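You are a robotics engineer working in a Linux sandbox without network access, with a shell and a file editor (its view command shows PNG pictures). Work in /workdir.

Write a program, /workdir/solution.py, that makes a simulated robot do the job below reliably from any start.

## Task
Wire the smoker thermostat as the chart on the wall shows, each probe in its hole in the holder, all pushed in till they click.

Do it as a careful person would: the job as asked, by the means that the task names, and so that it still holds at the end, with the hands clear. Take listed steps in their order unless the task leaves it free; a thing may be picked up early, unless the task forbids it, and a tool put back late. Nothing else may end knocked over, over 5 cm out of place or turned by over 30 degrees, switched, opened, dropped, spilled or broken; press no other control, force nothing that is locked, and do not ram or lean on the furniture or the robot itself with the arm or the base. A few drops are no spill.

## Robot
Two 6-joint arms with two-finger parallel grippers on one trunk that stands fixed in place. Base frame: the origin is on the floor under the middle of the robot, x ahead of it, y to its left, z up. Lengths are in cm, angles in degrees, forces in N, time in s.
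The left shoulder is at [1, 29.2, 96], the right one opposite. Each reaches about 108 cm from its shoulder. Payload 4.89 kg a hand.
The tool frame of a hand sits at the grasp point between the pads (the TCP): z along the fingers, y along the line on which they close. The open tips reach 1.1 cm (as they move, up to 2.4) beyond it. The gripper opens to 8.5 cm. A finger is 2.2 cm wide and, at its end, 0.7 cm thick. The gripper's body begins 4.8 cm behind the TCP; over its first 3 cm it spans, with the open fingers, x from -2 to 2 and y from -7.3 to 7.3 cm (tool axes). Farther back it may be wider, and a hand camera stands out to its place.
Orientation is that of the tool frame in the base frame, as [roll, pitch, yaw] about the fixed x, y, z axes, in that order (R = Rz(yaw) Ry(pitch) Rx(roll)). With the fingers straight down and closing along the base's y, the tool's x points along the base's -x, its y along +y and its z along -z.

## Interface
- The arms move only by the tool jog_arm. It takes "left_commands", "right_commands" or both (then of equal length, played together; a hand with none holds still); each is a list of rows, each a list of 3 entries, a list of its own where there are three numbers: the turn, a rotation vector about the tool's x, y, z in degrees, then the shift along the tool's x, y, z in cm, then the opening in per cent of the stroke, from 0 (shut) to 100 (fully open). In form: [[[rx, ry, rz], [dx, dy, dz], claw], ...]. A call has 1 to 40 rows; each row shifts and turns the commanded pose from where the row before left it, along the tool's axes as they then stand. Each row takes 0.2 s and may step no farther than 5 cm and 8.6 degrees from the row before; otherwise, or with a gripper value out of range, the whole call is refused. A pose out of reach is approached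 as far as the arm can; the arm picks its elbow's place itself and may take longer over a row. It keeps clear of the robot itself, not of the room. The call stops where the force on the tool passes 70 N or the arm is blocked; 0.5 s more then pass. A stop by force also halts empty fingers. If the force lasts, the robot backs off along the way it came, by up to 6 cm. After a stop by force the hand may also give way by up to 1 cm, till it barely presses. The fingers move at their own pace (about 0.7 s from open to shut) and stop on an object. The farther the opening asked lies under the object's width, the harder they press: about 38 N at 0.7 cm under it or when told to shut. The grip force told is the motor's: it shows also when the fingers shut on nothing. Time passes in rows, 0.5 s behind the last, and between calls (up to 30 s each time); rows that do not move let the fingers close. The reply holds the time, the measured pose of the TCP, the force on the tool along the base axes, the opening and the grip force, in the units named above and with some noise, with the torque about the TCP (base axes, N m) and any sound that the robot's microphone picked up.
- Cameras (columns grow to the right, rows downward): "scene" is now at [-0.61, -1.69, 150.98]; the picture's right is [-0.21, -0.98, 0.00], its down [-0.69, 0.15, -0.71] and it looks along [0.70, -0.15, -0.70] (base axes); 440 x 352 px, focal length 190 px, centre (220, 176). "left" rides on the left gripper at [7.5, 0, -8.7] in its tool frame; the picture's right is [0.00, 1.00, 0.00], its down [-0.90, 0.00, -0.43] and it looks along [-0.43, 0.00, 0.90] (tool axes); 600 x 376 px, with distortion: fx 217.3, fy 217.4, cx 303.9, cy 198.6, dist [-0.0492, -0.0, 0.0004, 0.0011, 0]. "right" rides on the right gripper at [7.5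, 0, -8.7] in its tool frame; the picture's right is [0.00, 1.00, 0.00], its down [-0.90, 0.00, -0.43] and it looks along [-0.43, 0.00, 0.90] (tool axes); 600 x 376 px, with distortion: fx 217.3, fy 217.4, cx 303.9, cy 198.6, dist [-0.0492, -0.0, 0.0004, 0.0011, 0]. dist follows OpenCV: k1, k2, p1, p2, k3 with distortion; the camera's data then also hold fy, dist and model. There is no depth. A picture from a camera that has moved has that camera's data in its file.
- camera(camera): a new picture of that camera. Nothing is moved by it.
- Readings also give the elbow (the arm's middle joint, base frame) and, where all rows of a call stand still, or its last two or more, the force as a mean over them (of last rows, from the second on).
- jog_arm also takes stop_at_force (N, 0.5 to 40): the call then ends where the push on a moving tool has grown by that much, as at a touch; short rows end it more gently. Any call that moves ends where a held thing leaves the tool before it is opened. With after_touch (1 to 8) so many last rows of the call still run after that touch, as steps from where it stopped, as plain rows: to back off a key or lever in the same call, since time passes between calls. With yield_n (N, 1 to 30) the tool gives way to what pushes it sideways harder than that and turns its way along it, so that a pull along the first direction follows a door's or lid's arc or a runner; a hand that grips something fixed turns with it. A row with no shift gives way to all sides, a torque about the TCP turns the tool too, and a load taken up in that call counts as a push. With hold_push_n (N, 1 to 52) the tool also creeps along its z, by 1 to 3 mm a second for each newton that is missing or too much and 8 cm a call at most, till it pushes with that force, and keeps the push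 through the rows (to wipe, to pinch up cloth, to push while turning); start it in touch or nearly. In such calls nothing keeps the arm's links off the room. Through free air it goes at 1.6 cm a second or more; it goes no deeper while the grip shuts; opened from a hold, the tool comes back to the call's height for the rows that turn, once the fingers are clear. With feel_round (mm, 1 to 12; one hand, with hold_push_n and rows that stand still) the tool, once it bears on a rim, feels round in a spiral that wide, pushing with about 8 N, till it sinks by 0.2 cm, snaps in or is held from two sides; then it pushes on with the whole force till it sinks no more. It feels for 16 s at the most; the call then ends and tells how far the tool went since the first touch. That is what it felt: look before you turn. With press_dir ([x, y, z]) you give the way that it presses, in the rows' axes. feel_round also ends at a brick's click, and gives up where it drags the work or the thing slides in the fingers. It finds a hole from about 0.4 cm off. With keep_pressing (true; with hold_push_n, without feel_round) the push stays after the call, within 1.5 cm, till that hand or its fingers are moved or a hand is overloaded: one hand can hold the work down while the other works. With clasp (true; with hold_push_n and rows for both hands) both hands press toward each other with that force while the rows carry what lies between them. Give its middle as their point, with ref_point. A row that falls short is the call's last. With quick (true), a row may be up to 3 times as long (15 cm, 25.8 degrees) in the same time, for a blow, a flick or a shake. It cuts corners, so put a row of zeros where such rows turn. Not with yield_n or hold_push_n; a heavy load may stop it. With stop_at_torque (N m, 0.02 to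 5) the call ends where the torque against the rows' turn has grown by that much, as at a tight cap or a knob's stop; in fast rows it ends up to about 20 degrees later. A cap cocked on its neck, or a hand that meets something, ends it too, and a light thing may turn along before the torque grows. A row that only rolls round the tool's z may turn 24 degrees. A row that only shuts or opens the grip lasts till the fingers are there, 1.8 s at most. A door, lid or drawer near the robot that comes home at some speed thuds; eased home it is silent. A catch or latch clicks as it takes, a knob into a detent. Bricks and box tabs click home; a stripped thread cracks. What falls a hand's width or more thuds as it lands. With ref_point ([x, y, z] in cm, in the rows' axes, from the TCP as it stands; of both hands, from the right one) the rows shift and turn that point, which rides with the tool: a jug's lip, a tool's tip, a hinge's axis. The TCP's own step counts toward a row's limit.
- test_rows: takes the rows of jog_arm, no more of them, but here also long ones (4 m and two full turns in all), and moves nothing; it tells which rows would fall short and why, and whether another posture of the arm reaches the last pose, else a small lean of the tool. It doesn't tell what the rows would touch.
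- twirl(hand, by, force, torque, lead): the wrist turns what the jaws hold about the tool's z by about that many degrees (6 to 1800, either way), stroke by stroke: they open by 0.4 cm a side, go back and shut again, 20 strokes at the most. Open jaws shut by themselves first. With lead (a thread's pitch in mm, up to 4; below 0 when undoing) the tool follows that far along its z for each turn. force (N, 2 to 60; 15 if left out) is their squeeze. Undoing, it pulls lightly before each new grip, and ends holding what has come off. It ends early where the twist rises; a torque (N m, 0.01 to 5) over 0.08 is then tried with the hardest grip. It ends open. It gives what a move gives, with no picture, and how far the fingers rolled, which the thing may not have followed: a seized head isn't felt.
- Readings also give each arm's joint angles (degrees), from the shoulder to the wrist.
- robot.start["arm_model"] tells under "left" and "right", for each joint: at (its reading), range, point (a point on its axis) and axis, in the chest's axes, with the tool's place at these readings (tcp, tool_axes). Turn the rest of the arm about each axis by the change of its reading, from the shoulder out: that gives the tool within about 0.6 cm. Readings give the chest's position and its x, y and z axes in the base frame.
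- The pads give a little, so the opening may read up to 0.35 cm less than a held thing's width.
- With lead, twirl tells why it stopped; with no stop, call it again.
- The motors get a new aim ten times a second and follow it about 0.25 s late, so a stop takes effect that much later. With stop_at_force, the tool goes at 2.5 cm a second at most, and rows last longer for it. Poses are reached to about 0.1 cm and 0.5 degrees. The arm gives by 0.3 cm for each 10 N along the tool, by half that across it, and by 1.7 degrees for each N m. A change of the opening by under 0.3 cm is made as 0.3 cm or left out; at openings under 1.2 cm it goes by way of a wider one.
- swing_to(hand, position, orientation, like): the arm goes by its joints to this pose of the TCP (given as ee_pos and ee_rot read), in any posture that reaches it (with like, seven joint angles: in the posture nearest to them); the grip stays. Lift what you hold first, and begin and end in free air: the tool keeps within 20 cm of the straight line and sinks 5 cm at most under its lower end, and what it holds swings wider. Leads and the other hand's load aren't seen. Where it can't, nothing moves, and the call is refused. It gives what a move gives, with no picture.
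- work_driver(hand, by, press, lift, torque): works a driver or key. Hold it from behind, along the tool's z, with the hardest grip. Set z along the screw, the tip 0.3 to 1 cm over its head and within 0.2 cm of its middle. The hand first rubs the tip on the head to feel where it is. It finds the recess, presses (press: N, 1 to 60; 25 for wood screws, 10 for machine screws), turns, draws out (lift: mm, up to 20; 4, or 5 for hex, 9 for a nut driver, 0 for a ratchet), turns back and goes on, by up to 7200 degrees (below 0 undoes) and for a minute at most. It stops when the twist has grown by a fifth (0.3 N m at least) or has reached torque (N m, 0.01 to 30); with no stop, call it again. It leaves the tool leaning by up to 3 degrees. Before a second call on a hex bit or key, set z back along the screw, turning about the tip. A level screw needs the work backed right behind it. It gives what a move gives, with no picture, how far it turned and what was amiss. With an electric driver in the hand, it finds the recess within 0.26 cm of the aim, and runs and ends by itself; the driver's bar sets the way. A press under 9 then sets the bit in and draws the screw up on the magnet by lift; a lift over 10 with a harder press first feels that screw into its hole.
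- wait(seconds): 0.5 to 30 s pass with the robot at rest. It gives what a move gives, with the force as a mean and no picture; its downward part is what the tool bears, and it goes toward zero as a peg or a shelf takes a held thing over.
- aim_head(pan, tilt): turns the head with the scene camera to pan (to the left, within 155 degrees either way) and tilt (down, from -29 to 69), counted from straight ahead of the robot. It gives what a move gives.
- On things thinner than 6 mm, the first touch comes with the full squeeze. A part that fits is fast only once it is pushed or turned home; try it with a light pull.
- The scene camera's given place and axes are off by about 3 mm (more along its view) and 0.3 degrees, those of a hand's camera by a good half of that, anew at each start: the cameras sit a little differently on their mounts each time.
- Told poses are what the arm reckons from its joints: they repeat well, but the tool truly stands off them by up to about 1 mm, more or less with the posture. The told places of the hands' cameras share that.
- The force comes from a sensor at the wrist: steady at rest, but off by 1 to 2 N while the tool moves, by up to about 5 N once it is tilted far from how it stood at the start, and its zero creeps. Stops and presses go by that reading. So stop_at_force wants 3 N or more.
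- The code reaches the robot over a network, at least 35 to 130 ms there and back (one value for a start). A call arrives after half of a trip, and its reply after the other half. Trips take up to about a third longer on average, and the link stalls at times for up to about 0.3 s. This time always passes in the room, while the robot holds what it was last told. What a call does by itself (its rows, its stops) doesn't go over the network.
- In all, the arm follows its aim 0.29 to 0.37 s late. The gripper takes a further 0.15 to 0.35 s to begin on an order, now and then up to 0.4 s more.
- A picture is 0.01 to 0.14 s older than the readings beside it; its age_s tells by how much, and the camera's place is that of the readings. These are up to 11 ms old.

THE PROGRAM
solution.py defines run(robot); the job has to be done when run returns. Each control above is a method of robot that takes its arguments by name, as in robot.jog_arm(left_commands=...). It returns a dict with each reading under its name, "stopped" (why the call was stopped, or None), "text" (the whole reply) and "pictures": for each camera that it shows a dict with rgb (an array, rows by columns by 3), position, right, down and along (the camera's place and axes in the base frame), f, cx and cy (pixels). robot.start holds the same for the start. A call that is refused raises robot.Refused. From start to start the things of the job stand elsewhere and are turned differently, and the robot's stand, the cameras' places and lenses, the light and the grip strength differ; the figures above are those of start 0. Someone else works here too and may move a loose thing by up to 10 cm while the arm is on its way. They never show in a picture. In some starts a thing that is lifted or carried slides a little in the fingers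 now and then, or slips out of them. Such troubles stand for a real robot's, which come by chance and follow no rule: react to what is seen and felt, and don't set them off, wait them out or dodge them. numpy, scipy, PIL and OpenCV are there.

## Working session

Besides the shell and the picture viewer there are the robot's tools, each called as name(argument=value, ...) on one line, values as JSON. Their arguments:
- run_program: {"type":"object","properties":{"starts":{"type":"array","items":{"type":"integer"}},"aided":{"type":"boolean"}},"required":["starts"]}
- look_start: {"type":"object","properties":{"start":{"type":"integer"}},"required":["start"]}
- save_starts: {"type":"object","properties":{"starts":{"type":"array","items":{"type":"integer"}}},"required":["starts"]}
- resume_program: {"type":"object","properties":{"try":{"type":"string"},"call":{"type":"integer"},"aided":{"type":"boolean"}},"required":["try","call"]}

Start 0 reads:
clock: 0.0
left_ee_pos: [55.43, 8.23, 104.79]
left_ee_rot: [-180.0, 0.0, -180.0]
left_contact_force: [0.0, 0.0, 0.0]
left_ft_torque: [0.0, 0.0, 0.0]
left_opening: 8.52
left_grasp_force: 0.0
left_joint angles: [21.4, 13.7, 0.0, 88.5, 102.2, 90.0, 21.4]
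left_elbow: [15.1, 37.69, 137.3]
right_ee_pos: [46.02, -32.09, 111.76]
right_ee_rot: [180.0, 0.1, 180.0]
right_contact_force: [0.0, 0.0, 0.0]
right_ft_torque: [0.0, 0.0, 0.0]
right_opening: 8.52
right_grasp_force: 0.0
right_joint angles: [-5.1, -14.0, 0.0, 105.8, 92.0, 90.0, -5.0]
right_elbow: [-4.09, -40.39, 137.22]
chest position: [0.01, -0.0, 96.01]
chest axes: [[1.0, 0.0004, 0.0], [-0.0004, 1.0, 0.0], [0.0, 0.0, 1.0]]
head pan, tilt: [-12.0, 44.5]
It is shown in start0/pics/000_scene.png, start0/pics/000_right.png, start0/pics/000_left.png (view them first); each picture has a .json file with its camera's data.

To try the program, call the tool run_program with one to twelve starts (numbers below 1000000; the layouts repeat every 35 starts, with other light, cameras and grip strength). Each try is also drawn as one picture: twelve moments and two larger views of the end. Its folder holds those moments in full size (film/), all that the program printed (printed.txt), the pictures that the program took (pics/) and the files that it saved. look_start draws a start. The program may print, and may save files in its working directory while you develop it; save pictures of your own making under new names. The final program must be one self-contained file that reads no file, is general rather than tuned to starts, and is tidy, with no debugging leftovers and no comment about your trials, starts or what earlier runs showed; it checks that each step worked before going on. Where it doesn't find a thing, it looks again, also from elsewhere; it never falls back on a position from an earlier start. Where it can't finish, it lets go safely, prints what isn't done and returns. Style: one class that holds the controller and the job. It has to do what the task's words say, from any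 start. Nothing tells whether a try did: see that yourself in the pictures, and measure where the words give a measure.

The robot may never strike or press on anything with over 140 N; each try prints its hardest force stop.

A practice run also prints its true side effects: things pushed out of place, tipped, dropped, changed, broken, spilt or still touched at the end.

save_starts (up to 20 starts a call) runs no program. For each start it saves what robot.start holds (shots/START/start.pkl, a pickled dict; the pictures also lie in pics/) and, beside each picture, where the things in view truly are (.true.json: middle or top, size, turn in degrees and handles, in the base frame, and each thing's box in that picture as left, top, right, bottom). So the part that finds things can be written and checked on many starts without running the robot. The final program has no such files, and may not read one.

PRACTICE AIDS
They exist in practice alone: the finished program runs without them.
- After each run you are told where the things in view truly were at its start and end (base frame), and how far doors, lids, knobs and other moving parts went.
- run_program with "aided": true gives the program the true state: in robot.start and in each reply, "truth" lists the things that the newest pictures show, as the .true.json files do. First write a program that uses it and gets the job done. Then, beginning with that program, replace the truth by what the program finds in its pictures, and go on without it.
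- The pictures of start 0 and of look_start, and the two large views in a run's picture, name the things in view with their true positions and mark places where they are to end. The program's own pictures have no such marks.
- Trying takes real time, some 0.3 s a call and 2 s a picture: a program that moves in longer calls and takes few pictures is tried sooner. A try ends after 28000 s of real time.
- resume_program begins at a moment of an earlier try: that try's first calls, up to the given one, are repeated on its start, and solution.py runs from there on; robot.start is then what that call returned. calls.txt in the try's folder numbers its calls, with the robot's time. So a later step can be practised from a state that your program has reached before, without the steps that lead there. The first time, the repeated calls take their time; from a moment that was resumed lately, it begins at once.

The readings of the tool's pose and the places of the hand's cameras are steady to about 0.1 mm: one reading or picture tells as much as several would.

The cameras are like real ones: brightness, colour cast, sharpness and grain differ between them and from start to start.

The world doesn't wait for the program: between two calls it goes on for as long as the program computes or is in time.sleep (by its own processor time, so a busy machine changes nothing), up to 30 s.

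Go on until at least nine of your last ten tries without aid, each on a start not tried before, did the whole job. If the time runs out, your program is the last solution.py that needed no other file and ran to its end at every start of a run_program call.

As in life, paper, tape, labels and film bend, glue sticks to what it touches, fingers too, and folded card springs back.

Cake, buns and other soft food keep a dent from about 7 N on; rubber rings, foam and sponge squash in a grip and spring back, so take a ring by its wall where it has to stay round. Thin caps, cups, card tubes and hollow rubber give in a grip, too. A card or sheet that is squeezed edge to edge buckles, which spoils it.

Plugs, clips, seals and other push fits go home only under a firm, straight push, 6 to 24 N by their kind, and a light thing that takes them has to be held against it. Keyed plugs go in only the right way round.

```bash
cd /workdir; ls -laR . | head -50; cat start0/pics/*.json; nproc; free -g; python3 -c "import cv2, numpy, scipy; print(cv2.__version__, numpy.__version__, scipy.__version__)"; pip list 2>/dev/null
```

```text
.:
total 16
drwxr-xr-x  4 agent agent 4096 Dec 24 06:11 .
drwxr-xr-x 22 root  root  4096 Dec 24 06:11 ..
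drwxr-xr-x  2 agent agent 4096 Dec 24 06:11 pics
drwxr-xr-x  3 agent agent 4096 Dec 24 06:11 start0

./pics:
total 8
drwxr-xr-x 2 agent agent 4096 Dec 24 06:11 .
drwxr-xr-x 4 agent agent 4096 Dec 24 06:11 ..

./start0:
total 12
drwxr-xr-x 3 agent agent 4096 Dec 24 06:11 .
drwxr-xr-x 4 agent agent 4096 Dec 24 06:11 ..
drwxr-xr-x 2 agent agent 4096 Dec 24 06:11 pics

./start0/pics:
total 804
drwxr-xr-x 2 agent agent   4096 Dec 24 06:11 .
drwxr-xr-x 3 agent agent   4096 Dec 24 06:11 ..
-rw-r--r-- 1 agent agent    268 Jan  1  1970 000_left.json
-rw-r--r-- 1 agent agent 297025 Jan  1  1970 000_left.png
-rw-r--r-- 1 agent agent    271 Jan  1  1970 000_right.json
-rw-r--r-- 1 agent agent 281462 Jan  1  1970 000_right.png
-rw-r--r-- 1 agent agent    196 Jan  1  1970 000_scene.json
-rw-r--r-- 1 agent agent 219530 Jan  1  1970 000_scene.png
{"position": [48.0, 8.28, 113.43], "right": [-0.0023, 1.0, -0.0007], "down": [0.9029, 0.0023, 0.4298], "along": [0.4298, 0.0004, -0.9029], "f": 217.3, "cx": 303.9, "cy": 198.6, "fy": 217.4, "dist": [-0.0492, -0.0, 0.0004, 0.0011, 0], "model": "radial", "age_s": 0.045}{"position": [38.55, -31.92, 120.42], "right": [-0.0019, 1.0, -0.0008], "down": [0.9021, 0.0021, 0.4315], "along": [0.4315, 0.0001, -0.9021], "f": 217.3, "cx": 303.9, "cy": 198.6, "fy": 217.4, "dist": [-0.0492, -0.0, 0.0004, 0.0011, 0], "model": "radial", "age_s": 0.034}{"position": [-0.61, -1.69, 150.98], "right": [-0.2072, -0.9783, 0.0], "down": [-0.6855, 0.1452, -0.7135], "along": [0.698, -0.1478, -0.7007], "f": 190.0, "cx": 220.0, "cy": 176.0, "age_s": 0.026}2
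               total        used        free      shared  buff/cache   available
Mem:               3           0           3           0           0           3
Swap:              0           0           0
4.12.0 2.3.5 1.16.1
```

View /workdir/start0/pics/000_scene.png

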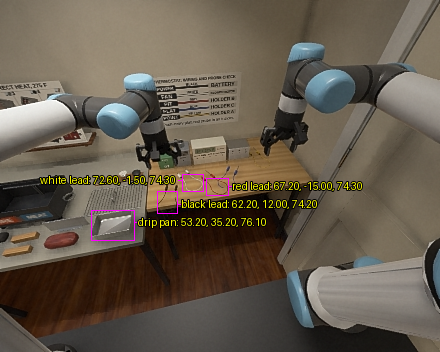

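View /workdir/start0/pics/000_right.png

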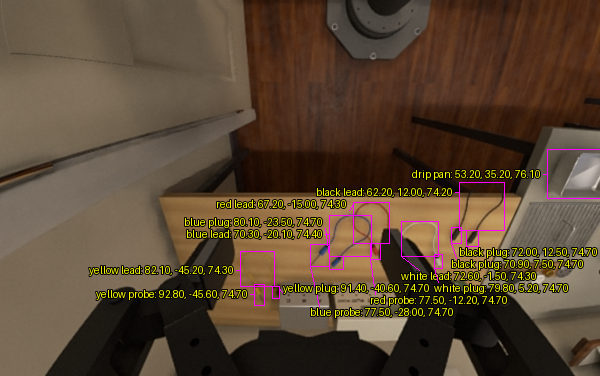

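View /workdir/start0/pics/000_left.png

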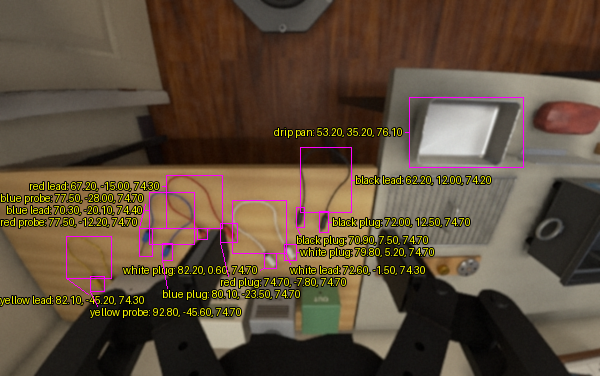

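save_starts(starts=[0,1,2,3,4,5,6,7,8,9,10,11,12,13,14,15,16,17,18,19])

```text
shots/0: start.pkl, pics/000_scene.true.json, pics/000_right.true.json, pics/000_left.true.json
shots/1: start.pkl, pics/000_scene.true.json, pics/000_right.true.json, pics/000_left.true.json
shots/2: start.pkl, pics/000_scene.true.json, pics/000_right.true.json, pics/000_left.true.json
shots/3: start.pkl, pics/000_scene.true.json, pics/000_right.true.json, pics/000_left.true.json
shots/4: start.pkl, pics/000_scene.true.json, pics/000_right.true.json, pics/000_left.true.json
shots/5: start.pkl, pics/000_scene.true.json, pics/000_right.true.json, pics/000_left.true.json
shots/6: start.pkl, pics/000_scene.true.json, pics/000_right.true.json, pics/000_left.true.json
shots/7: start.pkl, pics/000_scene.true.json, pics/000_right.true.json, pics/000_left.true.json
shots/8: start.pkl, pics/000_scene.true.json, pics/000_right.true.json, pics/000_left.true.json
shots/9: start.pkl, pics/000_scene.true.json, pics/000_right.true.json, pics/000_left.true.json
shots/10: start.pkl, pics/000_scene.true.json, pics/000_right.true.json, pics/000_left.true.json
shots/11: start.pkl, pics/000_scene.true.json, pics/000_right.true.json, pics/000_left.true.json
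shots/12: start.pkl, pics/000_scene.true.json, pics/000_right.true.json, pics/000_left.true.json
shots/13: start.pkl, pics/000_scene.true.json, pics/000_right.true.json, pics/000_left.true.json
shots/14: start.pkl, pics/000_scene.true.json, pics/000_right.true.json, pics/000_left.true.json
shots/15: start.pkl, pics/000_scene.true.json, pics/000_right.true.json, pics/000_left.true.json
shots/16: start.pkl, pics/000_scene.true.json, pics/000_right.true.json, pics/000_left.true.json
shots/17: start.pkl, pics/000_scene.true.json, pics/000_right.true.json, pics/000_left.true.json
shots/18: start.pkl, pics/000_scene.true.json, pics/000_right.true.json, pics/000_left.true.json
shots/19: start.pkl, pics/000_scene.true.json, pics/000_right.true.json, pics/000_left.true.json
```

look_start(start=1)

```text
clock: 0.0
left_ee_pos: [55.0, 10.94, 106.89]
left_ee_rot: [180.0, 0.0, -179.9]
left_contact_force: [0.0, 0.0, 0.0]
left_ft_torque: [0.0, 0.0, 0.0]
left_opening: 8.53
left_grasp_force: 0.1
left_joint angles: [19.0, 10.6, 0.0, 89.2, 99.9, 90.0, 19.1]
left_elbow: [13.12, 38.81, 137.79]
right_ee_pos: [44.23, -34.42, 109.66]
right_ee_rot: [180.0, -0.1, 179.9]
right_contact_force: [0.0, 0.0, 0.0]
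right_ft_torque: [0.0, 0.0, 0.0]
right_opening: 8.53
right_grasp_force: 0.0
right_joint angles: [-8.9, -17.1, 0.0, 111.1, 93.9, 90.0, -8.8]
right_elbow: [-6.19, -39.4, 136.61]
chest position: [0.0, -0.01, 96.01]
chest axes: [[1.0, 0.0004, 0.0], [-0.0004, 1.0, 0.0], [0.0, 0.0, 1.0]]
head pan, tilt: [-11.6, 43.8]
pictures: runs/002_start1/pics/000_scene.png, runs/002_start1/pics/000_right.png, runs/002_start1/pics/000_left.png
```

```bash
cd /workdir; ls shots/0 shots/0/pics; for f in shots/0/pics/*.true.json; do echo $f; cat $f; echo; done; python3 -c "
import pickle
d=pickle.load(open('shots/0/start.pkl','rb'))
for k,v in d.items():
    if k=='pictures':
        for c,p in v.items():
            print(c,{a:(b if a!='rgb' else b.shape) for a,b in p.items()})
    else: print(k,':',v)
"
```

```text
shots/0:
pics
start.pkl

shots/0/pics:
000_left.json
000_left.png
000_left.true.json
000_right.json
000_right.png
000_right.true.json
000_scene.json
000_scene.png
000_scene.true.json
shots/0/pics/000_left.true.json
{"time_s": 0.0, "things": [{"name": "black lead", "centre": [62.2, 12.0, 74.2], "corners": [[57.3, 9.6, 74.0], [68.7, 8.0, 74.7], [69.8, 13.0, 74.7], [59.1, 16.3, 74.1]], "top_z": 74.7, "box": [300, 147, 351, 212]}, {"name": "black plug", "centre": [72.0, 12.5, 74.7], "size": [1.4, 1.4, 5.0], "yaw": -102.0, "tilt": 90, "foot_top_z": [74.0, 75.4], "box": [319, 211, 328, 232]}, {"name": "black plug", "centre": [70.9, 7.5, 74.7], "size": [1.4, 1.4, 5.0], "yaw": -102.0, "tilt": 90, "foot_top_z": [73.9, 75.4], "box": [296, 207, 304, 227]}, {"name": "white lead", "centre": [72.6, -1.5, 74.3], "corners": [[67.5, -0.2, 74.2], [70.4, -6.5, 74.2], [80.2, -0.5, 74.7], [77.8, 4.1, 74.7]], "top_z": 74.7, "box": [232, 200, 286, 253]}, {"name": "white plug", "centre": [79.8, 5.2, 74.7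], "size": [1.4, 1.4, 5.0], "yaw": -62.0, "tilt": 90, "foot_top_z": [74.0, 75.4], "box": [284, 244, 296, 260]}, {"name": "white plug", "centre": [82.2, 0.6, 74.7], "size": [1.4, 1.4, 5.0], "yaw": -62.0, "tilt": 90, "foot_top_z": [73.9, 75.4], "box": [264, 253, 276, 268]}, {"name": "red lead", "centre": [67.2, -15.0, 74.3], "corners": [[62.3, -14.1, 74.2], [63.9, -19.1, 74.2], [73.8, -14.4, 74.8], [72.5, -9.1, 74.7]], "top_z": 74.8, "box": [166, 175, 222, 228]}, {"name": "red plug", "centre": [74.7, -7.8, 74.7], "size": [1.4, 1.4, 5.4], "yaw": -60.0, "tilt": 90, "foot_top_z": [74.0, 75.4], "box": [220, 223, 237, 242]}, {"name": "red probe", "centre": [77.5, -12.2, 74.7], "size": [1.4, 1.4, 9.0], "yaw": -60.0, "tilt": 89, "foot_top_z": [73.9, 75.5], "box": [197, 228, 207, 239]}, {"name": "blue lead", "centre": [70.3, -20.1, 74.4], "corners": [[65.2, -20.3, 74.6], [73.9, -25.7, 74.7], [78.0, -22.1, 74.7], [70.1, -15.3, 74.2]], "top_z": 74.7, "box": [149, 192, 194, 244]}, {"name": "blue plug", "centre": [80.1, -23.5, 74.7], "size": [1.4, 1.4, 5.4], "yaw": -123.0, "tilt": 90, "foot_top_z": [73.9, 75.4], "box": [162, 243, 172, 260]}, {"name": "blue probe", "centre": [77.5, -28.0, 74.7], "size": [1.4, 1.4, 9.0], "yaw": -123.0, "tilt": 90, "foot_top_z": [73.9, 75.4], "box": [139, 228, 152, 256]}, {"name": "yellow lead", "centre": [82.1, -45.2, 74.3], "corners": [[78.2, -48.9, 74.2], [88.6, -46.5, 74.7], [89.0, -41.2, 74.7], [79.1, -41.9, 74.2]], "top_z": 74.7, "box": [66, 236, 111, 278]}, {"name": "yellow plug", "centre": [91.4, -40.6, 74.7], "size": [1.4, 1.4, 5.4], "yaw": -78.0, "tilt": 90, "foot_top_z": [74.0, 75.4]}, {"name": "yellow probe", "centre": [92.8, -45.6, 74.7], "size": [1.4, 1.4, 9.0], "yaw": -78.0, "tilt": 90, "foot_top_z": [73.9, 75.4], "box": [90, 276, 104, 291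]}, {"name": "drip pan", "centre": [53.2, 35.2, 76.1], "size": [10.8, 15.5, 4.2], "yaw": 0.0, "tilt": 0, "foot_top_z": [74.0, 78.2], "box": [409, 97, 523, 167]}]}
shots/0/pics/000_right.true.json
{"time_s": 0.0, "things": [{"name": "black lead", "centre": [62.2, 12.0, 74.2], "corners": [[57.3, 9.6, 74.0], [68.7, 8.0, 74.7], [69.8, 13.0, 74.7], [59.1, 16.3, 74.1]], "top_z": 74.7, "box": [459, 182, 504, 230]}, {"name": "black plug", "centre": [72.0, 12.5, 74.7], "size": [1.4, 1.4, 5.0], "yaw": -102.0, "tilt": 90, "foot_top_z": [74.0, 75.4], "box": [466, 230, 478, 246]}, {"name": "black plug", "centre": [70.9, 7.5, 74.7], "size": [1.4, 1.4, 5.0], "yaw": -102.0, "tilt": 90, "foot_top_z": [73.9, 75.4], "box": [451, 227, 461, 243]}, {"name": "white lead", "centre": [72.6, -1.5, 74.3], "corners": [[67.5, -0.2, 74.2], [70.4, -6.5, 74.2], [80.2, -0.5, 74.7], [77.8, 4.1, 74.7]], "top_z": 74.7, "box": [401, 221, 438, 256]}, {"name": "white plug", "centre": [79.8, 5.2, 74.7], "size": [1.4, 1.4, 5.0], "yaw": -62.0, "tilt": 90, "foot_top_z": [74.0, 75.4], "box": [434, 254, 442, 268]}, {"name": "white plug", "centre": [82.2, 0.6, 74.7], "size": [1.4, 1.4, 5.0], "yaw": -62.0, "tilt": 90, "foot_top_z": [73.9, 75.4]}, {"name": "red lead", "centre": [67.2, -15.0, 74.3], "corners": [[62.3, -14.1, 74.2], [63.9, -19.1, 74.2], [73.8, -14.4, 74.8], [72.5, -9.1, 74.7]], "top_z": 74.8, "box": [353, 202, 389, 243]}, {"name": "red plug", "centre": [74.7, -7.8, 74.7], "size": [1.4, 1.4, 5.4], "yaw": -60.0, "tilt": 90, "foot_top_z": [74.0, 75.4]}, {"name": "red probe", "centre": [77.5, -12.2, 74.7], "size": [1.4, 1.4, 9.0], "yaw": -60.0, "tilt": 89, "foot_top_z": [73.9, 75.5], "box": [370, 243, 380, 259]}, {"name": "blue lead", "centre": [70.3, -20.1, 74.4], "corners": [[65.2, -20.3, 74.6], [73.9, -25.7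, 74.7], [78.0, -22.1, 74.7], [70.1, -15.3, 74.2]], "top_z": 74.7, "box": [329, 215, 371, 256]}, {"name": "blue plug", "centre": [80.1, -23.5, 74.7], "size": [1.4, 1.4, 5.4], "yaw": -123.0, "tilt": 90, "foot_top_z": [73.9, 75.4], "box": [329, 256, 343, 269]}, {"name": "blue probe", "centre": [77.5, -28.0, 74.7], "size": [1.4, 1.4, 9.0], "yaw": -123.0, "tilt": 90, "foot_top_z": [73.9, 75.4], "box": [310, 244, 329, 266]}, {"name": "yellow lead", "centre": [82.1, -45.2, 74.3], "corners": [[78.2, -48.9, 74.2], [88.6, -46.5, 74.7], [89.0, -41.2, 74.7], [79.1, -41.9, 74.2]], "top_z": 74.7, "box": [240, 251, 274, 286]}, {"name": "yellow plug", "centre": [91.4, -40.6, 74.7], "size": [1.4, 1.4, 5.4], "yaw": -78.0, "tilt": 90, "foot_top_z": [74.0, 75.4], "box": [272, 286, 279, 298]}, {"name": "yellow probe", "centre": [92.8, -45.6, 74.7], "size": [1.4, 1.4, 9.0], "yaw": -78.0, "tilt": 90, "foot_top_z": [73.9, 75.4], "box": [254, 284, 264, 305]}, {"name": "drip pan", "centre": [53.2, 35.2, 76.1], "size": [10.8, 15.5, 4.2], "yaw": 0.0, "tilt": 0, "foot_top_z": [74.0, 78.2], "box": [547, 149, 630, 198]}]}
shots/0/pics/000_scene.true.json
{"time_s": 0.0, "things": [{"name": "black lead", "centre": [62.2, 12.0, 74.2], "corners": [[57.3, 9.6, 74.0], [68.7, 8.0, 74.7], [69.8, 13.0, 74.7], [59.1, 16.3, 74.1]], "top_z": 74.7, "box": [157, 191, 177, 213]}, {"name": "black plug", "centre": [72.0, 12.5, 74.7], "size": [1.4, 1.4, 5.0], "yaw": -102.0, "tilt": 90, "foot_top_z": [74.0, 75.4]}, {"name": "black plug", "centre": [70.9, 7.5, 74.7], "size": [1.4, 1.4, 5.0], "yaw": -102.0, "tilt": 90, "foot_top_z": [73.9, 75.4]}, {"name": "white lead", "centre": [72.6, -1.5, 74.3], "corners": [[67.5, -0.2, 74.2], [70.4, -6.5, 74.2], [80.2, -0.5, 74.7], [77.8, 4.1, 74.7]], "top_z": 74.7, "box": [182, 174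, 203, 191]}, {"name": "white plug", "centre": [79.8, 5.2, 74.7], "size": [1.4, 1.4, 5.0], "yaw": -62.0, "tilt": 90, "foot_top_z": [74.0, 75.4]}, {"name": "white plug", "centre": [82.2, 0.6, 74.7], "size": [1.4, 1.4, 5.0], "yaw": -62.0, "tilt": 90, "foot_top_z": [73.9, 75.4]}, {"name": "red lead", "centre": [67.2, -15.0, 74.3], "corners": [[62.3, -14.1, 74.2], [63.9, -19.1, 74.2], [73.8, -14.4, 74.8], [72.5, -9.1, 74.7]], "top_z": 74.8, "box": [206, 178, 228, 195]}, {"name": "red plug", "centre": [74.7, -7.8, 74.7], "size": [1.4, 1.4, 5.4], "yaw": -60.0, "tilt": 90, "foot_top_z": [74.0, 75.4]}, {"name": "red probe", "centre": [77.5, -12.2, 74.7], "size": [1.4, 1.4, 9.0], "yaw": -60.0, "tilt": 89, "foot_top_z": [73.9, 75.5]}, {"name": "blue lead", "centre": [70.3, -20.1, 74.4], "corners": [[65.2, -20.3, 74.6], [73.9, -25.7, 74.7], [78.0, -22.1, 74.7], [70.1, -15.3, 74.2]], "top_z": 74.7}, {"name": "blue plug", "centre": [80.1, -23.5, 74.7], "size": [1.4, 1.4, 5.4], "yaw": -123.0, "tilt": 90, "foot_top_z": [73.9, 75.4]}, {"name": "blue probe", "centre": [77.5, -28.0, 74.7], "size": [1.4, 1.4, 9.0], "yaw": -123.0, "tilt": 90, "foot_top_z": [73.9, 75.4]}, {"name": "yellow lead", "centre": [82.1, -45.2, 74.3], "corners": [[78.2, -48.9, 74.2], [88.6, -46.5, 74.7], [89.0, -41.2, 74.7], [79.1, -41.9, 74.2]], "top_z": 74.7}, {"name": "yellow plug", "centre": [91.4, -40.6, 74.7], "size": [1.4, 1.4, 5.4], "yaw": -78.0, "tilt": 90, "foot_top_z": [74.0, 75.4]}, {"name": "yellow probe", "centre": [92.8, -45.6, 74.7], "size": [1.4, 1.4, 9.0], "yaw": -78.0, "tilt": 90, "foot_top_z": [73.9, 75.4]}, {"name": "drip pan", "centre": [53.2, 35.2, 76.1], "size": [10.8, 15.5, 4.2], "yaw": 0.0, "tilt": 0, "foot_top_z": [74.0, 78.2], "box": [91, 210, 134, 240]}]}
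stopped : None
text : clock: 0.0
left_ee_pos: [55.43, 8.23, 104.79]
left_ee_rot: [-180.0, 0.0, -180.0]
left_contact_force: [0.0, 0.0, 0.0]
left_ft_torque: [0.0, 0.0, 0.0]
left_opening: 8.52
left_grasp_force: 0.0
left_joint angles: [21.4, 13.7, 0.0, 88.5, 102.2, 90.0, 21.4]
left_elbow: [15.1, 37.69, 137.3]
right_ee_pos: [46.02, -32.09, 111.76]
right_ee_rot: [180.0, 0.1, 180.0]
right_contact_force: [0.0, 0.0, 0.0]
right_ft_torque: [0.0, 0.0, 0.0]
right_opening: 8.52
right_grasp_force: 0.0
right_joint angles: [-5.1, -14.0, 0.0, 105.8, 92.0, 90.0, -5.0]
right_elbow: [-4.09, -40.39, 137.22]
chest position: [0.01, -0.0, 96.01]
chest axes: [[1.0, 0.0004, 0.0], [-0.0004, 1.0, 0.0], [0.0, 0.0, 1.0]]
head pan, tilt: [-12.0, 44.5]
clock : 0.0
left_ee_pos : [55.43, 8.23, 104.79]
left_ee_rot : [-180.0, 0.0, -180.0]
left_contact_force : [0.0, 0.0, 0.0]
left_ft_torque : [0.0, 0.0, 0.0]
left_opening : 8.52
left_grasp_force : 0.0
left_joint angles : [21.4, 13.7, 0.0, 88.5, 102.2, 90.0, 21.4]
left_elbow : [15.1, 37.69, 137.3]
right_ee_pos : [46.02, -32.09, 111.76]
right_ee_rot : [180.0, 0.1, 180.0]
right_contact_force : [0.0, 0.0, 0.0]
right_ft_torque : [0.0, 0.0, 0.0]
right_opening : 8.52
right_grasp_force : 0.0
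right_joint angles : [-5.1, -14.0, 0.0, 105.8, 92.0, 90.0, -5.0]
right_elbow : [-4.09, -40.39, 137.22]
chest position : [0.01, -0.0, 96.01]
chest axes : [[1.0, 0.0004, 0.0], [-0.0004, 1.0, 0.0], [0.0, 0.0, 1.0]]
head pan, tilt : [-12.0, 44.5]
scene {'position': array([ -0.61,  -1.69, 150.98]), 'right': array([-0.2072, -0.9783,  0.    ]), 'down': array([-0.6855,  0.1452, -0.7135]), 'along': array([ 0.698 , -0.1478, -0.7007]), 'f': 190.0, 'cx': 220.0, 'cy': 176.0, 'age_s': 0.026, 'rgb': (352, 440, 3)}
right {'position': array([ 38.55, -31.92, 120.42]), 'right': array([-1.9e-03,  1.0e+00, -8.0e-04]), 'down': array([0.9021, 0.0021, 0.4315]), 'along': array([ 4.315e-01,  1.000e-04, -9.021e-01]), 'f': 217.3, 'cx': 303.9, 'cy': 198.6, 'fy': 217.4, 'dist': array([-0.0492, -0.    ,  0.0004,  0.0011,  0.    ]), 'model': 'radial', 'age_s': 0.034, 'rgb': (376, 600, 3)}
left {'position': array([ 48.  ,   8.28, 113.43]), 'right': array([-2.3e-03,  1.0e+00, -7.0e-04]), 'down': array([0.9029, 0.0023, 0.4298]), 'along': array([ 4.298e-01,  4.000e-04, -9.029e-01]), 'f': 217.3, 'cx': 303.9, 'cy': 198.6, 'fy': 217.4, 'dist': array([-0.0492, -0.    ,  0.0004,  0.0011,  0.    ]), 'model': 'radial', 'age_s': 0.045, 'rgb': (376, 600, 3)}
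arm_model : {'left': {'at': [21.43, 13.69, 0.0, 88.52, 102.2, 90.0, 21.44], 'range': [[-170.0, 170.0], [-95.0, 112.0], [0.0, 0.0], [2.0, 164.0], [-66.0, 273.0], [-170.0, 170.0], [-175.0, 175.0]], 'point': [[6.0, 42.0, 0.0], [0.96, 29.15, 0.0], [0.96, 29.15, 0.0], [15.11, 37.67, 41.29], [50.77, 23.67, 33.0], [46.13, 11.85, 33.0], [55.44, 8.2, 23.0]], 'axis': [[0.0, 0.0, -1.0], [0.3654, 0.9309, 0.0], [0.0, 0.0, 0.0], [0.3654, 0.9309, 0.0], [-0.3654, -0.9309, 0.0], [0.9309, -0.3654, -0.0002], [0.0002, 0.0, 1.0]], 'slides': [False, False, False, False, False, False, False], 'tcp': [55.44, 8.2, 8.79], 'tool_axes': [[-1.0, -0.0002, 0.0002], [-0.0002, 1.0, 0.0], [-0.0002, 0.0, -1.0]]}, 'right': {'at': [-5.06, -13.95, 0.0, 105.85, 91.99, 90.01, -5.04], 'range': [[-170.0, 170.0], [-95.0, 112.0], [0.0, 0.0], [2.0, 164.0], [-66.0, 273.0], [-170.0, 170.0], [-175.0, 175.0]], 'point': [[6.0, -42.0, 0.0], [7.22, -28.25, 0.0], [7.22, -28.25, 0.0], [-4.15, -40.4, 41.25], [34.88, -43.85, 39.95], [36.0, -31.2, 39.95], [45.98, -32.09, 29.97]], 'axis': [[0.0, 0.0, 1.0], [0.0882, 0.9961, 0.0], [0.0, 0.0, 0.0], [0.0882, 0.9961, 0.0], [-0.0882, -0.9961, 0.0], [-0.9961, 0.0882, -0.0016], [0.0016, -0.0003, -1.0]], 'slides': [False, False, False, False, False, False, False], 'tcp': [46.0, -32.09, 15.76], 'tool_axes': [[-1.0, 0.0003, -0.0016], [0.0003, 1.0, -0.0003], [0.0016, -0.0003, -1.0]]}}
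```

View /workdir/runs/002_start1/pics/000_scene.png

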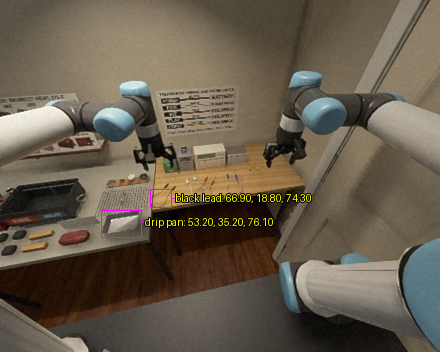

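```bash
cd /workdir; mkdir -p tmp; python3 -c "
import pickle,cv2,numpy as np
ims=[]
for s in range(6):
    d=pickle.load(open(f'shots/{s}/start.pkl','rb'))
    im=d['pictures']['scene']['rgb'][60:230,130:320]
    ims.append(cv2.resize(im,None,fx=3.5,fy=3.5,interpolation=cv2.INTER_CUBIC))
g=np.vstack([np.hstack(ims[:3]),np.hstack(ims[3:])])
cv2.imwrite('tmp/a.png',g[...,::-1])
"
python3 - <<'E'
import json,glob
for s in range(20):
    th={}
    for f in glob.glob(f'/workdir/shots/{s}/pics/*.true.json'):
        for t in json.load(open(f))['things']:
            th[(t['name'],tuple(t['centre']))]=t
    print(s,'; '.join(f"{k[0]} {k[1][:2]} {t.get('yaw')}" for k,t in sorted(th.items()) if 'lead' not in k[0]))
E
```

```text
0 black plug (70.9, 7.5) -102.0; black plug (72.0, 12.5) -102.0; blue plug (80.1, -23.5) -123.0; blue probe (77.5, -28.0) -123.0; drip pan (53.2, 35.2) 0.0; red plug (74.7, -7.8) -60.0; red probe (77.5, -12.2) -60.0; white plug (79.8, 5.2) -62.0; white plug (82.2, 0.6) -62.0; yellow plug (91.4, -40.6) -78.0; yellow probe (92.8, -45.6) -78.0
1 black plug (72.9, 11.0) -127.0; black plug (76.0, 15.1) -127.0; blue plug (77.0, -23.0) -93.0; blue probe (77.0, -28.2) -93.0; drip pan (53.2, 35.2) 0.0; red probe (74.7, -13.8) -120.0; white plug (76.8, 2.5) -70.0; white plug (78.7, -2.3) -70.0; yellow plug (81.3, -39.0) -91.0; yellow probe (81.6, -44.2) -91.0
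2 black plug (74.0, 8.5) -97.0; black plug (74.6, 13.7) -97.0; blue plug (73.4, -18.6) -107.0; blue probe (72.2, -23.6) -108.0; drip pan (53.2, 35.2) 0.0; red plug (77.0, -8.9) -95.0; red probe (76.5, -14.1) -98.0; white plug (76.6, 2.7) -79.0; white plug (77.6, -1.9) -82.0; yellow plug (83.2, -28.7) -126.0; yellow probe (80.4, -33.1) -126.0
3 black plug (70.1, 8.0) -105.0; black plug (71.4, 12.9) -105.0; blue plug (78.3, -22.0) -65.0; blue probe (80.7, -26.5) -65.0; drip pan (53.2, 35.2) 0.0; red plug (81.5, -7.5) -101.0; red probe (80.8, -12.6) -101.0; white plug (77.6, 2.1) -74.0; white plug (78.7, -3.1) -79.0; yellow plug (76.6, -33.1) -99.0; yellow probe (76.3, -38.3) -97.0
4 black plug (76.4, 13.3) -57.0; black plug (79.3, 9.0) -57.0; blue plug (75.2, -24.2) -70.0; blue probe (77.3, -29.0) -70.0; drip pan (53.2, 35.2) 0.0; red plug (78.8, -8.6) -92.0; red probe (78.4, -13.8) -98.0; white plug (69.1, -4.1) -103.0; white plug (73.9, 2.8) -77.0; yellow plug (83.4, -34.5) -115.0; yellow probe (81.5, -39.3) -115.0
5 black plug (69.9, 8.1) -106.0; black plug (71.3, 13.1) -106.0; blue plug (64.9, -21.0) -91.0; blue probe (65.1, -26.2) -91.0; chimney cap (74.7, 28.5) -90.0; red plug (67.9, -8.6) -71.0; red probe (69.8, -13.4) -71.0; white plug (69.0, 2.7) -81.0; white plug (69.9, -2.4) -81.0; yellow plug (66.2, -36.0) -107.0; yellow probe (65.0, -41.0) -107.0
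6 black plug (76.7, 4.6) -107.0; black plug (77.7, 9.5) -104.0; blue plug (77.9, -23.6) -55.0; blue probe (81.1, -27.6) -55.0; red plug (74.9, -12.2) -63.0; red probe (77.6, -16.7) -63.0; white plug (82.2, -0.5) -102.0; white plug (83.2, 4.6) -102.0; yellow plug (78.8, -36.7) -91.0; yellow probe (79.6, -41.9) -87.0
7 black plug (72.1, 10.1) -101.0; black plug (73.1, 15.2) -101.0; blue plug (75.7, -24.0) -99.0; blue probe (73.9, -29.0) -103.0; drip pan (48.2, 35.2) 0.0; red plug (75.3, -13.0) -94.0; red probe (75.3, -18.2) -94.0; white plug (68.3, -1.0) -107.0; white plug (69.8, 4.0) -107.0; yellow plug (75.1, -37.6) -117.0; yellow probe (72.3, -41.7) -125.0
8 black plug (70.2, 3.4) -124.0; black plug (73.1, 7.7) -123.0; blue plug (71.5, -25.9) -101.0; blue probe (70.8, -31.1) -101.0; red plug (78.0, -14.2) -105.0; red probe (77.0, -19.3) -105.0; white plug (75.6, -4.4) -117.0; white plug (77.9, 0.2) -117.0; yellow plug (64.8, -36.8) -78.0; yellow probe (66.1, -41.8) -78.0
9 black plug (80.8, 8.9) -119.0; black plug (83.3, 13.4) -119.0; blue plug (79.1, -23.4) -106.0; blue probe (77.5, -28.5) -110.0; drip pan (53.2, 35.2) 0.0; red plug (74.9, -11.8) -54.0; red probe (78.2, -15.7) -56.0; white plug (77.3, -1.9) -126.0; white plug (80.3, 2.3) -126.0; yellow plug (84.2, -40.4) -63.0; yellow probe (86.8, -44.8) -63.0
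10 black plug (68.9, 14.4) -69.0; black plug (70.8, 9.5) -69.0; blue plug (71.8, -23.6) -111.0; blue probe (70.2, -28.6) -111.0; chimney cap (74.7, 28.5) -90.0; red plug (68.3, -11.5) -69.0; red probe (70.5, -16.2) -69.0; white plug (65.5, -1.1) -80.0; white plug (66.4, -6.2) -80.0; yellow plug (70.7, -38.8) -105.0; yellow probe (69.7, -43.8) -105.0
11 black plug (80.4, 14.4) -84.0; black plug (81.0, 9.3) -84.0; blue plug (79.0, -27.9) -111.0; blue probe (77.4, -32.9) -111.0; drip pan (53.2, 30.2) 0.0; red plug (82.8, -12.8) -124.0; red probe (80.1, -17.2) -123.0; white plug (79.7, -3.1) -87.0; white plug (80.0, -8.2) -87.0; yellow plug (75.6, -37.8) -98.0; yellow probe (75.2, -43.0) -98.0
12 black plug (64.6, 9.3) -103.0; black plug (65.8, 14.3) -103.0; blue plug (73.0, -23.4) -90.0; blue probe (73.3, -28.6) -90.0; drip pan (48.2, 35.2) 0.0; red plug (74.1, -11.5) -112.0; red probe (72.5, -16.4) -112.0; white plug (76.2, 4.5) -98.0; white plug (77.0, 9.7) -98.0; yellow plug (71.7, -38.0) -57.0; yellow probe (74.7, -42.2) -57.0
13 black plug (79.7, 18.5) -82.0; black plug (80.4, 13.3) -82.0; blue plug (74.6, -20.9) -93.0; blue probe (74.6, -26.1) -93.0; drip pan (53.2, 35.2) 0.0; red plug (80.4, -9.8) -115.0; red probe (78.5, -14.6) -115.0; white plug (77.7, -4.4) -98.0; white plug (78.3, 0.8) -96.0; yellow plug (76.9, -32.6) -74.0; yellow probe (78.7, -37.5) -74.0
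14 black plug (75.5, 16.8) -61.0; black plug (78.0, 12.3) -61.0; blue plug (75.1, -22.4) -91.0; blue probe (75.5, -27.6) -88.0; drip pan (53.2, 35.2) 0.0; red plug (75.5, -11.1) -58.0; red probe (78.5, -15.3) -58.0; white plug (77.0, 3.6) -63.0; white plug (79.3, -1.0) -63.0; yellow plug (78.6, -37.3) -114.0; yellow probe (76.7, -42.1) -114.0
15 black plug (80.1, 12.2) -58.0; black plug (82.9, 7.8) -58.0; blue plug (82.8, -22.7) -113.0; blue probe (81.0, -27.5) -113.0; drip pan (53.2, 35.2) 0.0; red plug (80.3, -11.9) -106.0; red probe (79.2, -17.0) -106.0; white plug (75.3, -6.2) -93.0; white plug (75.6, -1.0) -93.0; yellow plug (85.0, -41.3) -58.0; yellow probe (88.0, -45.6) -58.0
16 black plug (75.4, 8.1) -110.0; black plug (77.2, 12.9) -110.0; blue plug (77.0, -21.4) -86.0; blue probe (77.7, -26.5) -86.0; drip pan (53.2, 35.2) 0.0; red plug (78.2, -11.5) -104.0; red probe (77.1, -16.4) -106.0; white plug (81.4, 2.1) -67.0; white plug (83.4, -2.7) -66.0; yellow plug (78.6, -38.2) -75.0; yellow probe (80.2, -43.1) -75.0
17 black plug (71.2, 11.3) -86.0; black plug (71.6, 6.2) -86.0; blue plug (72.1, -26.1) -118.0; blue probe (70.3, -31.1) -117.0; drip pan (48.2, 30.2) 0.0; red plug (75.8, -13.4) -94.0; red probe (75.8, -18.6) -93.0; white plug (75.2, -7.7) -97.0; white plug (75.8, -2.6) -97.0; yellow plug (73.7, -42.4) -71.0; yellow probe (75.6, -47.2) -71.0
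18 black plug (76.1, 6.8) -101.0; black plug (77.0, 11.9) -101.0; blue plug (70.7, -20.6) -78.0; blue probe (72.1, -25.6) -80.0; drip pan (48.2, 35.2) 0.0; red plug (70.9, -10.3) -107.0; red probe (69.8, -15.5) -108.0; white plug (74.9, -0.5) -85.0; white plug (75.6, -5.5) -88.0; yellow plug (67.2, -31.4) -98.0; yellow probe (67.7, -36.8) -92.0
19 black plug (76.3, 5.5) -97.0; black plug (76.9, 10.6) -97.0; blue plug (76.6, -27.7) -116.0; blue probe (74.6, -32.5) -116.0; drip pan (48.2, 30.2) 0.0; red plug (71.4, -15.3) -73.0; red probe (73.3, -20.2) -73.0; white plug (68.7, -3.8) -64.0; white plug (71.0, -8.5) -64.0; yellow plug (74.5, -43.6) -76.0; yellow probe (76.1, -48.6) -76.0
```

View /workdir/tmp/a.png

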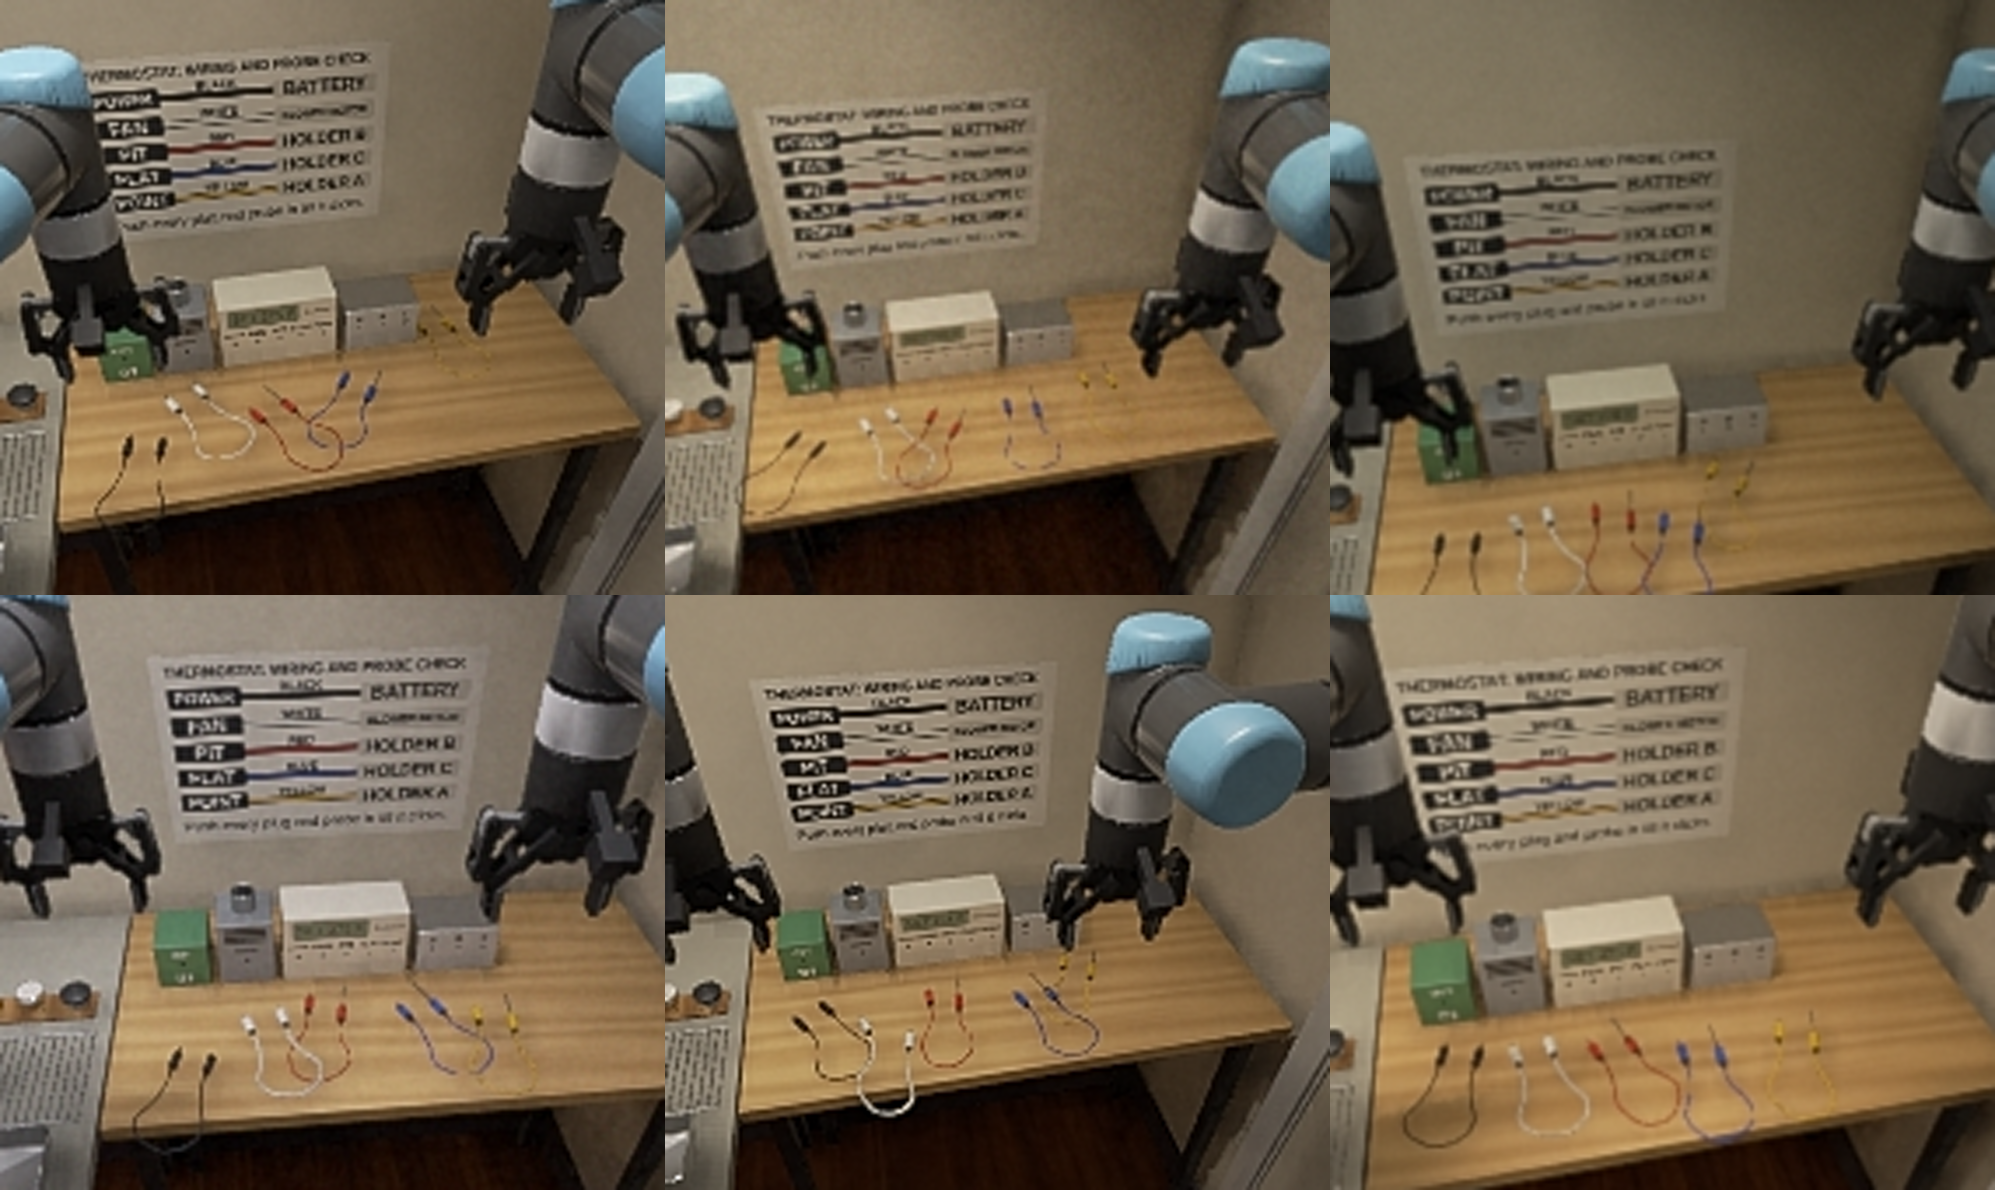

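save_starts(starts=[20,21,22,23,24,25,26,27,28,29,30,31,32,33,34,35,36,37,38,39])

```text
shots/20: start.pkl, pics/000_scene.true.json, pics/000_right.true.json, pics/000_left.true.json
shots/21: start.pkl, pics/000_scene.true.json, pics/000_right.true.json, pics/000_left.true.json
shots/22: start.pkl, pics/000_scene.true.json, pics/000_right.true.json, pics/000_left.true.json
shots/23: start.pkl, pics/000_scene.true.json, pics/000_right.true.json, pics/000_left.true.json
shots/24: start.pkl, pics/000_scene.true.json, pics/000_right.true.json, pics/000_left.true.json
shots/25: start.pkl, pics/000_scene.true.json, pics/000_right.true.json, pics/000_left.true.json
shots/26: start.pkl, pics/000_scene.true.json, pics/000_right.true.json, pics/000_left.true.json
shots/27: start.pkl, pics/000_scene.true.json, pics/000_right.true.json, pics/000_left.true.json
shots/28: start.pkl, pics/000_scene.true.json, pics/000_right.true.json, pics/000_left.true.json
shots/29: start.pkl, pics/000_scene.true.json, pics/000_right.true.json, pics/000_left.true.json
shots/30: start.pkl, pics/000_scene.true.json, pics/000_right.true.json, pics/000_left.true.json
shots/31: start.pkl, pics/000_scene.true.json, pics/000_right.true.json, pics/000_left.true.json
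shots/32: start.pkl, pics/000_scene.true.json, pics/000_right.true.json, pics/000_left.true.json
shots/33: start.pkl, pics/000_scene.true.json, pics/000_right.true.json, pics/000_left.true.json
shots/34: start.pkl, pics/000_scene.true.json, pics/000_right.true.json, pics/000_left.true.json
shots/35: start.pkl, pics/000_scene.true.json, pics/000_right.true.json, pics/000_left.true.json
shots/36: start.pkl, pics/000_scene.true.json, pics/000_right.true.json, pics/000_left.true.json
shots/37: start.pkl, pics/000_scene.true.json, pics/000_right.true.json, pics/000_left.true.json
shots/38: start.pkl, pics/000_scene.true.json, pics/000_right.true.json, pics/000_left.true.json
shots/39: start.pkl, pics/000_scene.true.json, pics/000_right.true.json, pics/000_left.true.json
```

```bash
cd /workdir; cat > tmp/rect.py <<'E'
import pickle,cv2,numpy as np,sys
def proj(p,P):
    d=P-np.array(p['position'])
    x=d@np.array(p['right']);y=d@np.array(p['down']);z=d@np.array(p['along'])
    x=x/z;y=y/z
    if 'dist' in p:
        k1,k2,p1,p2,k3=p['dist'];r=x*x+y*y;s=1+k1*r+k2*r*r+k3*r**3
        x,y=x*s+2*p1*x*y+p2*(r+2*x*x),y*s+p1*(r+2*y*y)+2*p2*x*y
    return x*p['f']+p['cx'],y*p.get('fy',p['f'])+p['cy']
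if __name__=='__main__':
  for k,rng in enumerate([range(6,18),range(18,30),range(30,40)]):
    ims=[]
    for s in rng:
        d=pickle.load(open(f'shots/{s}/start.pkl','rb'))
        p=d['pictures']['scene']
        Y,Z=np.meshgrid(np.linspace(30,-50,480),np.linspace(125,45,480))
        u,v=proj(p,np.stack([Y*0+100,Y,Z],-1))
        im=cv2.remap(p['rgb'],u.astype('f4'),v.astype('f4'),cv2.INTER_CUBIC)
        cv2.putText(im,str(s),(5,20),0,0.7,(255,255,0),2)
        ims.append(im)
    while len(ims)<12: ims.append(ims[0]*0)
    g=np.vstack([np.hstack(ims[i:i+4]) for i in (0,4,8)])
    cv2.imwrite(f'tmp/a{k}.png',g[...,::-1])
E
python3 tmp/rect.py
```

```text
(no output)
```

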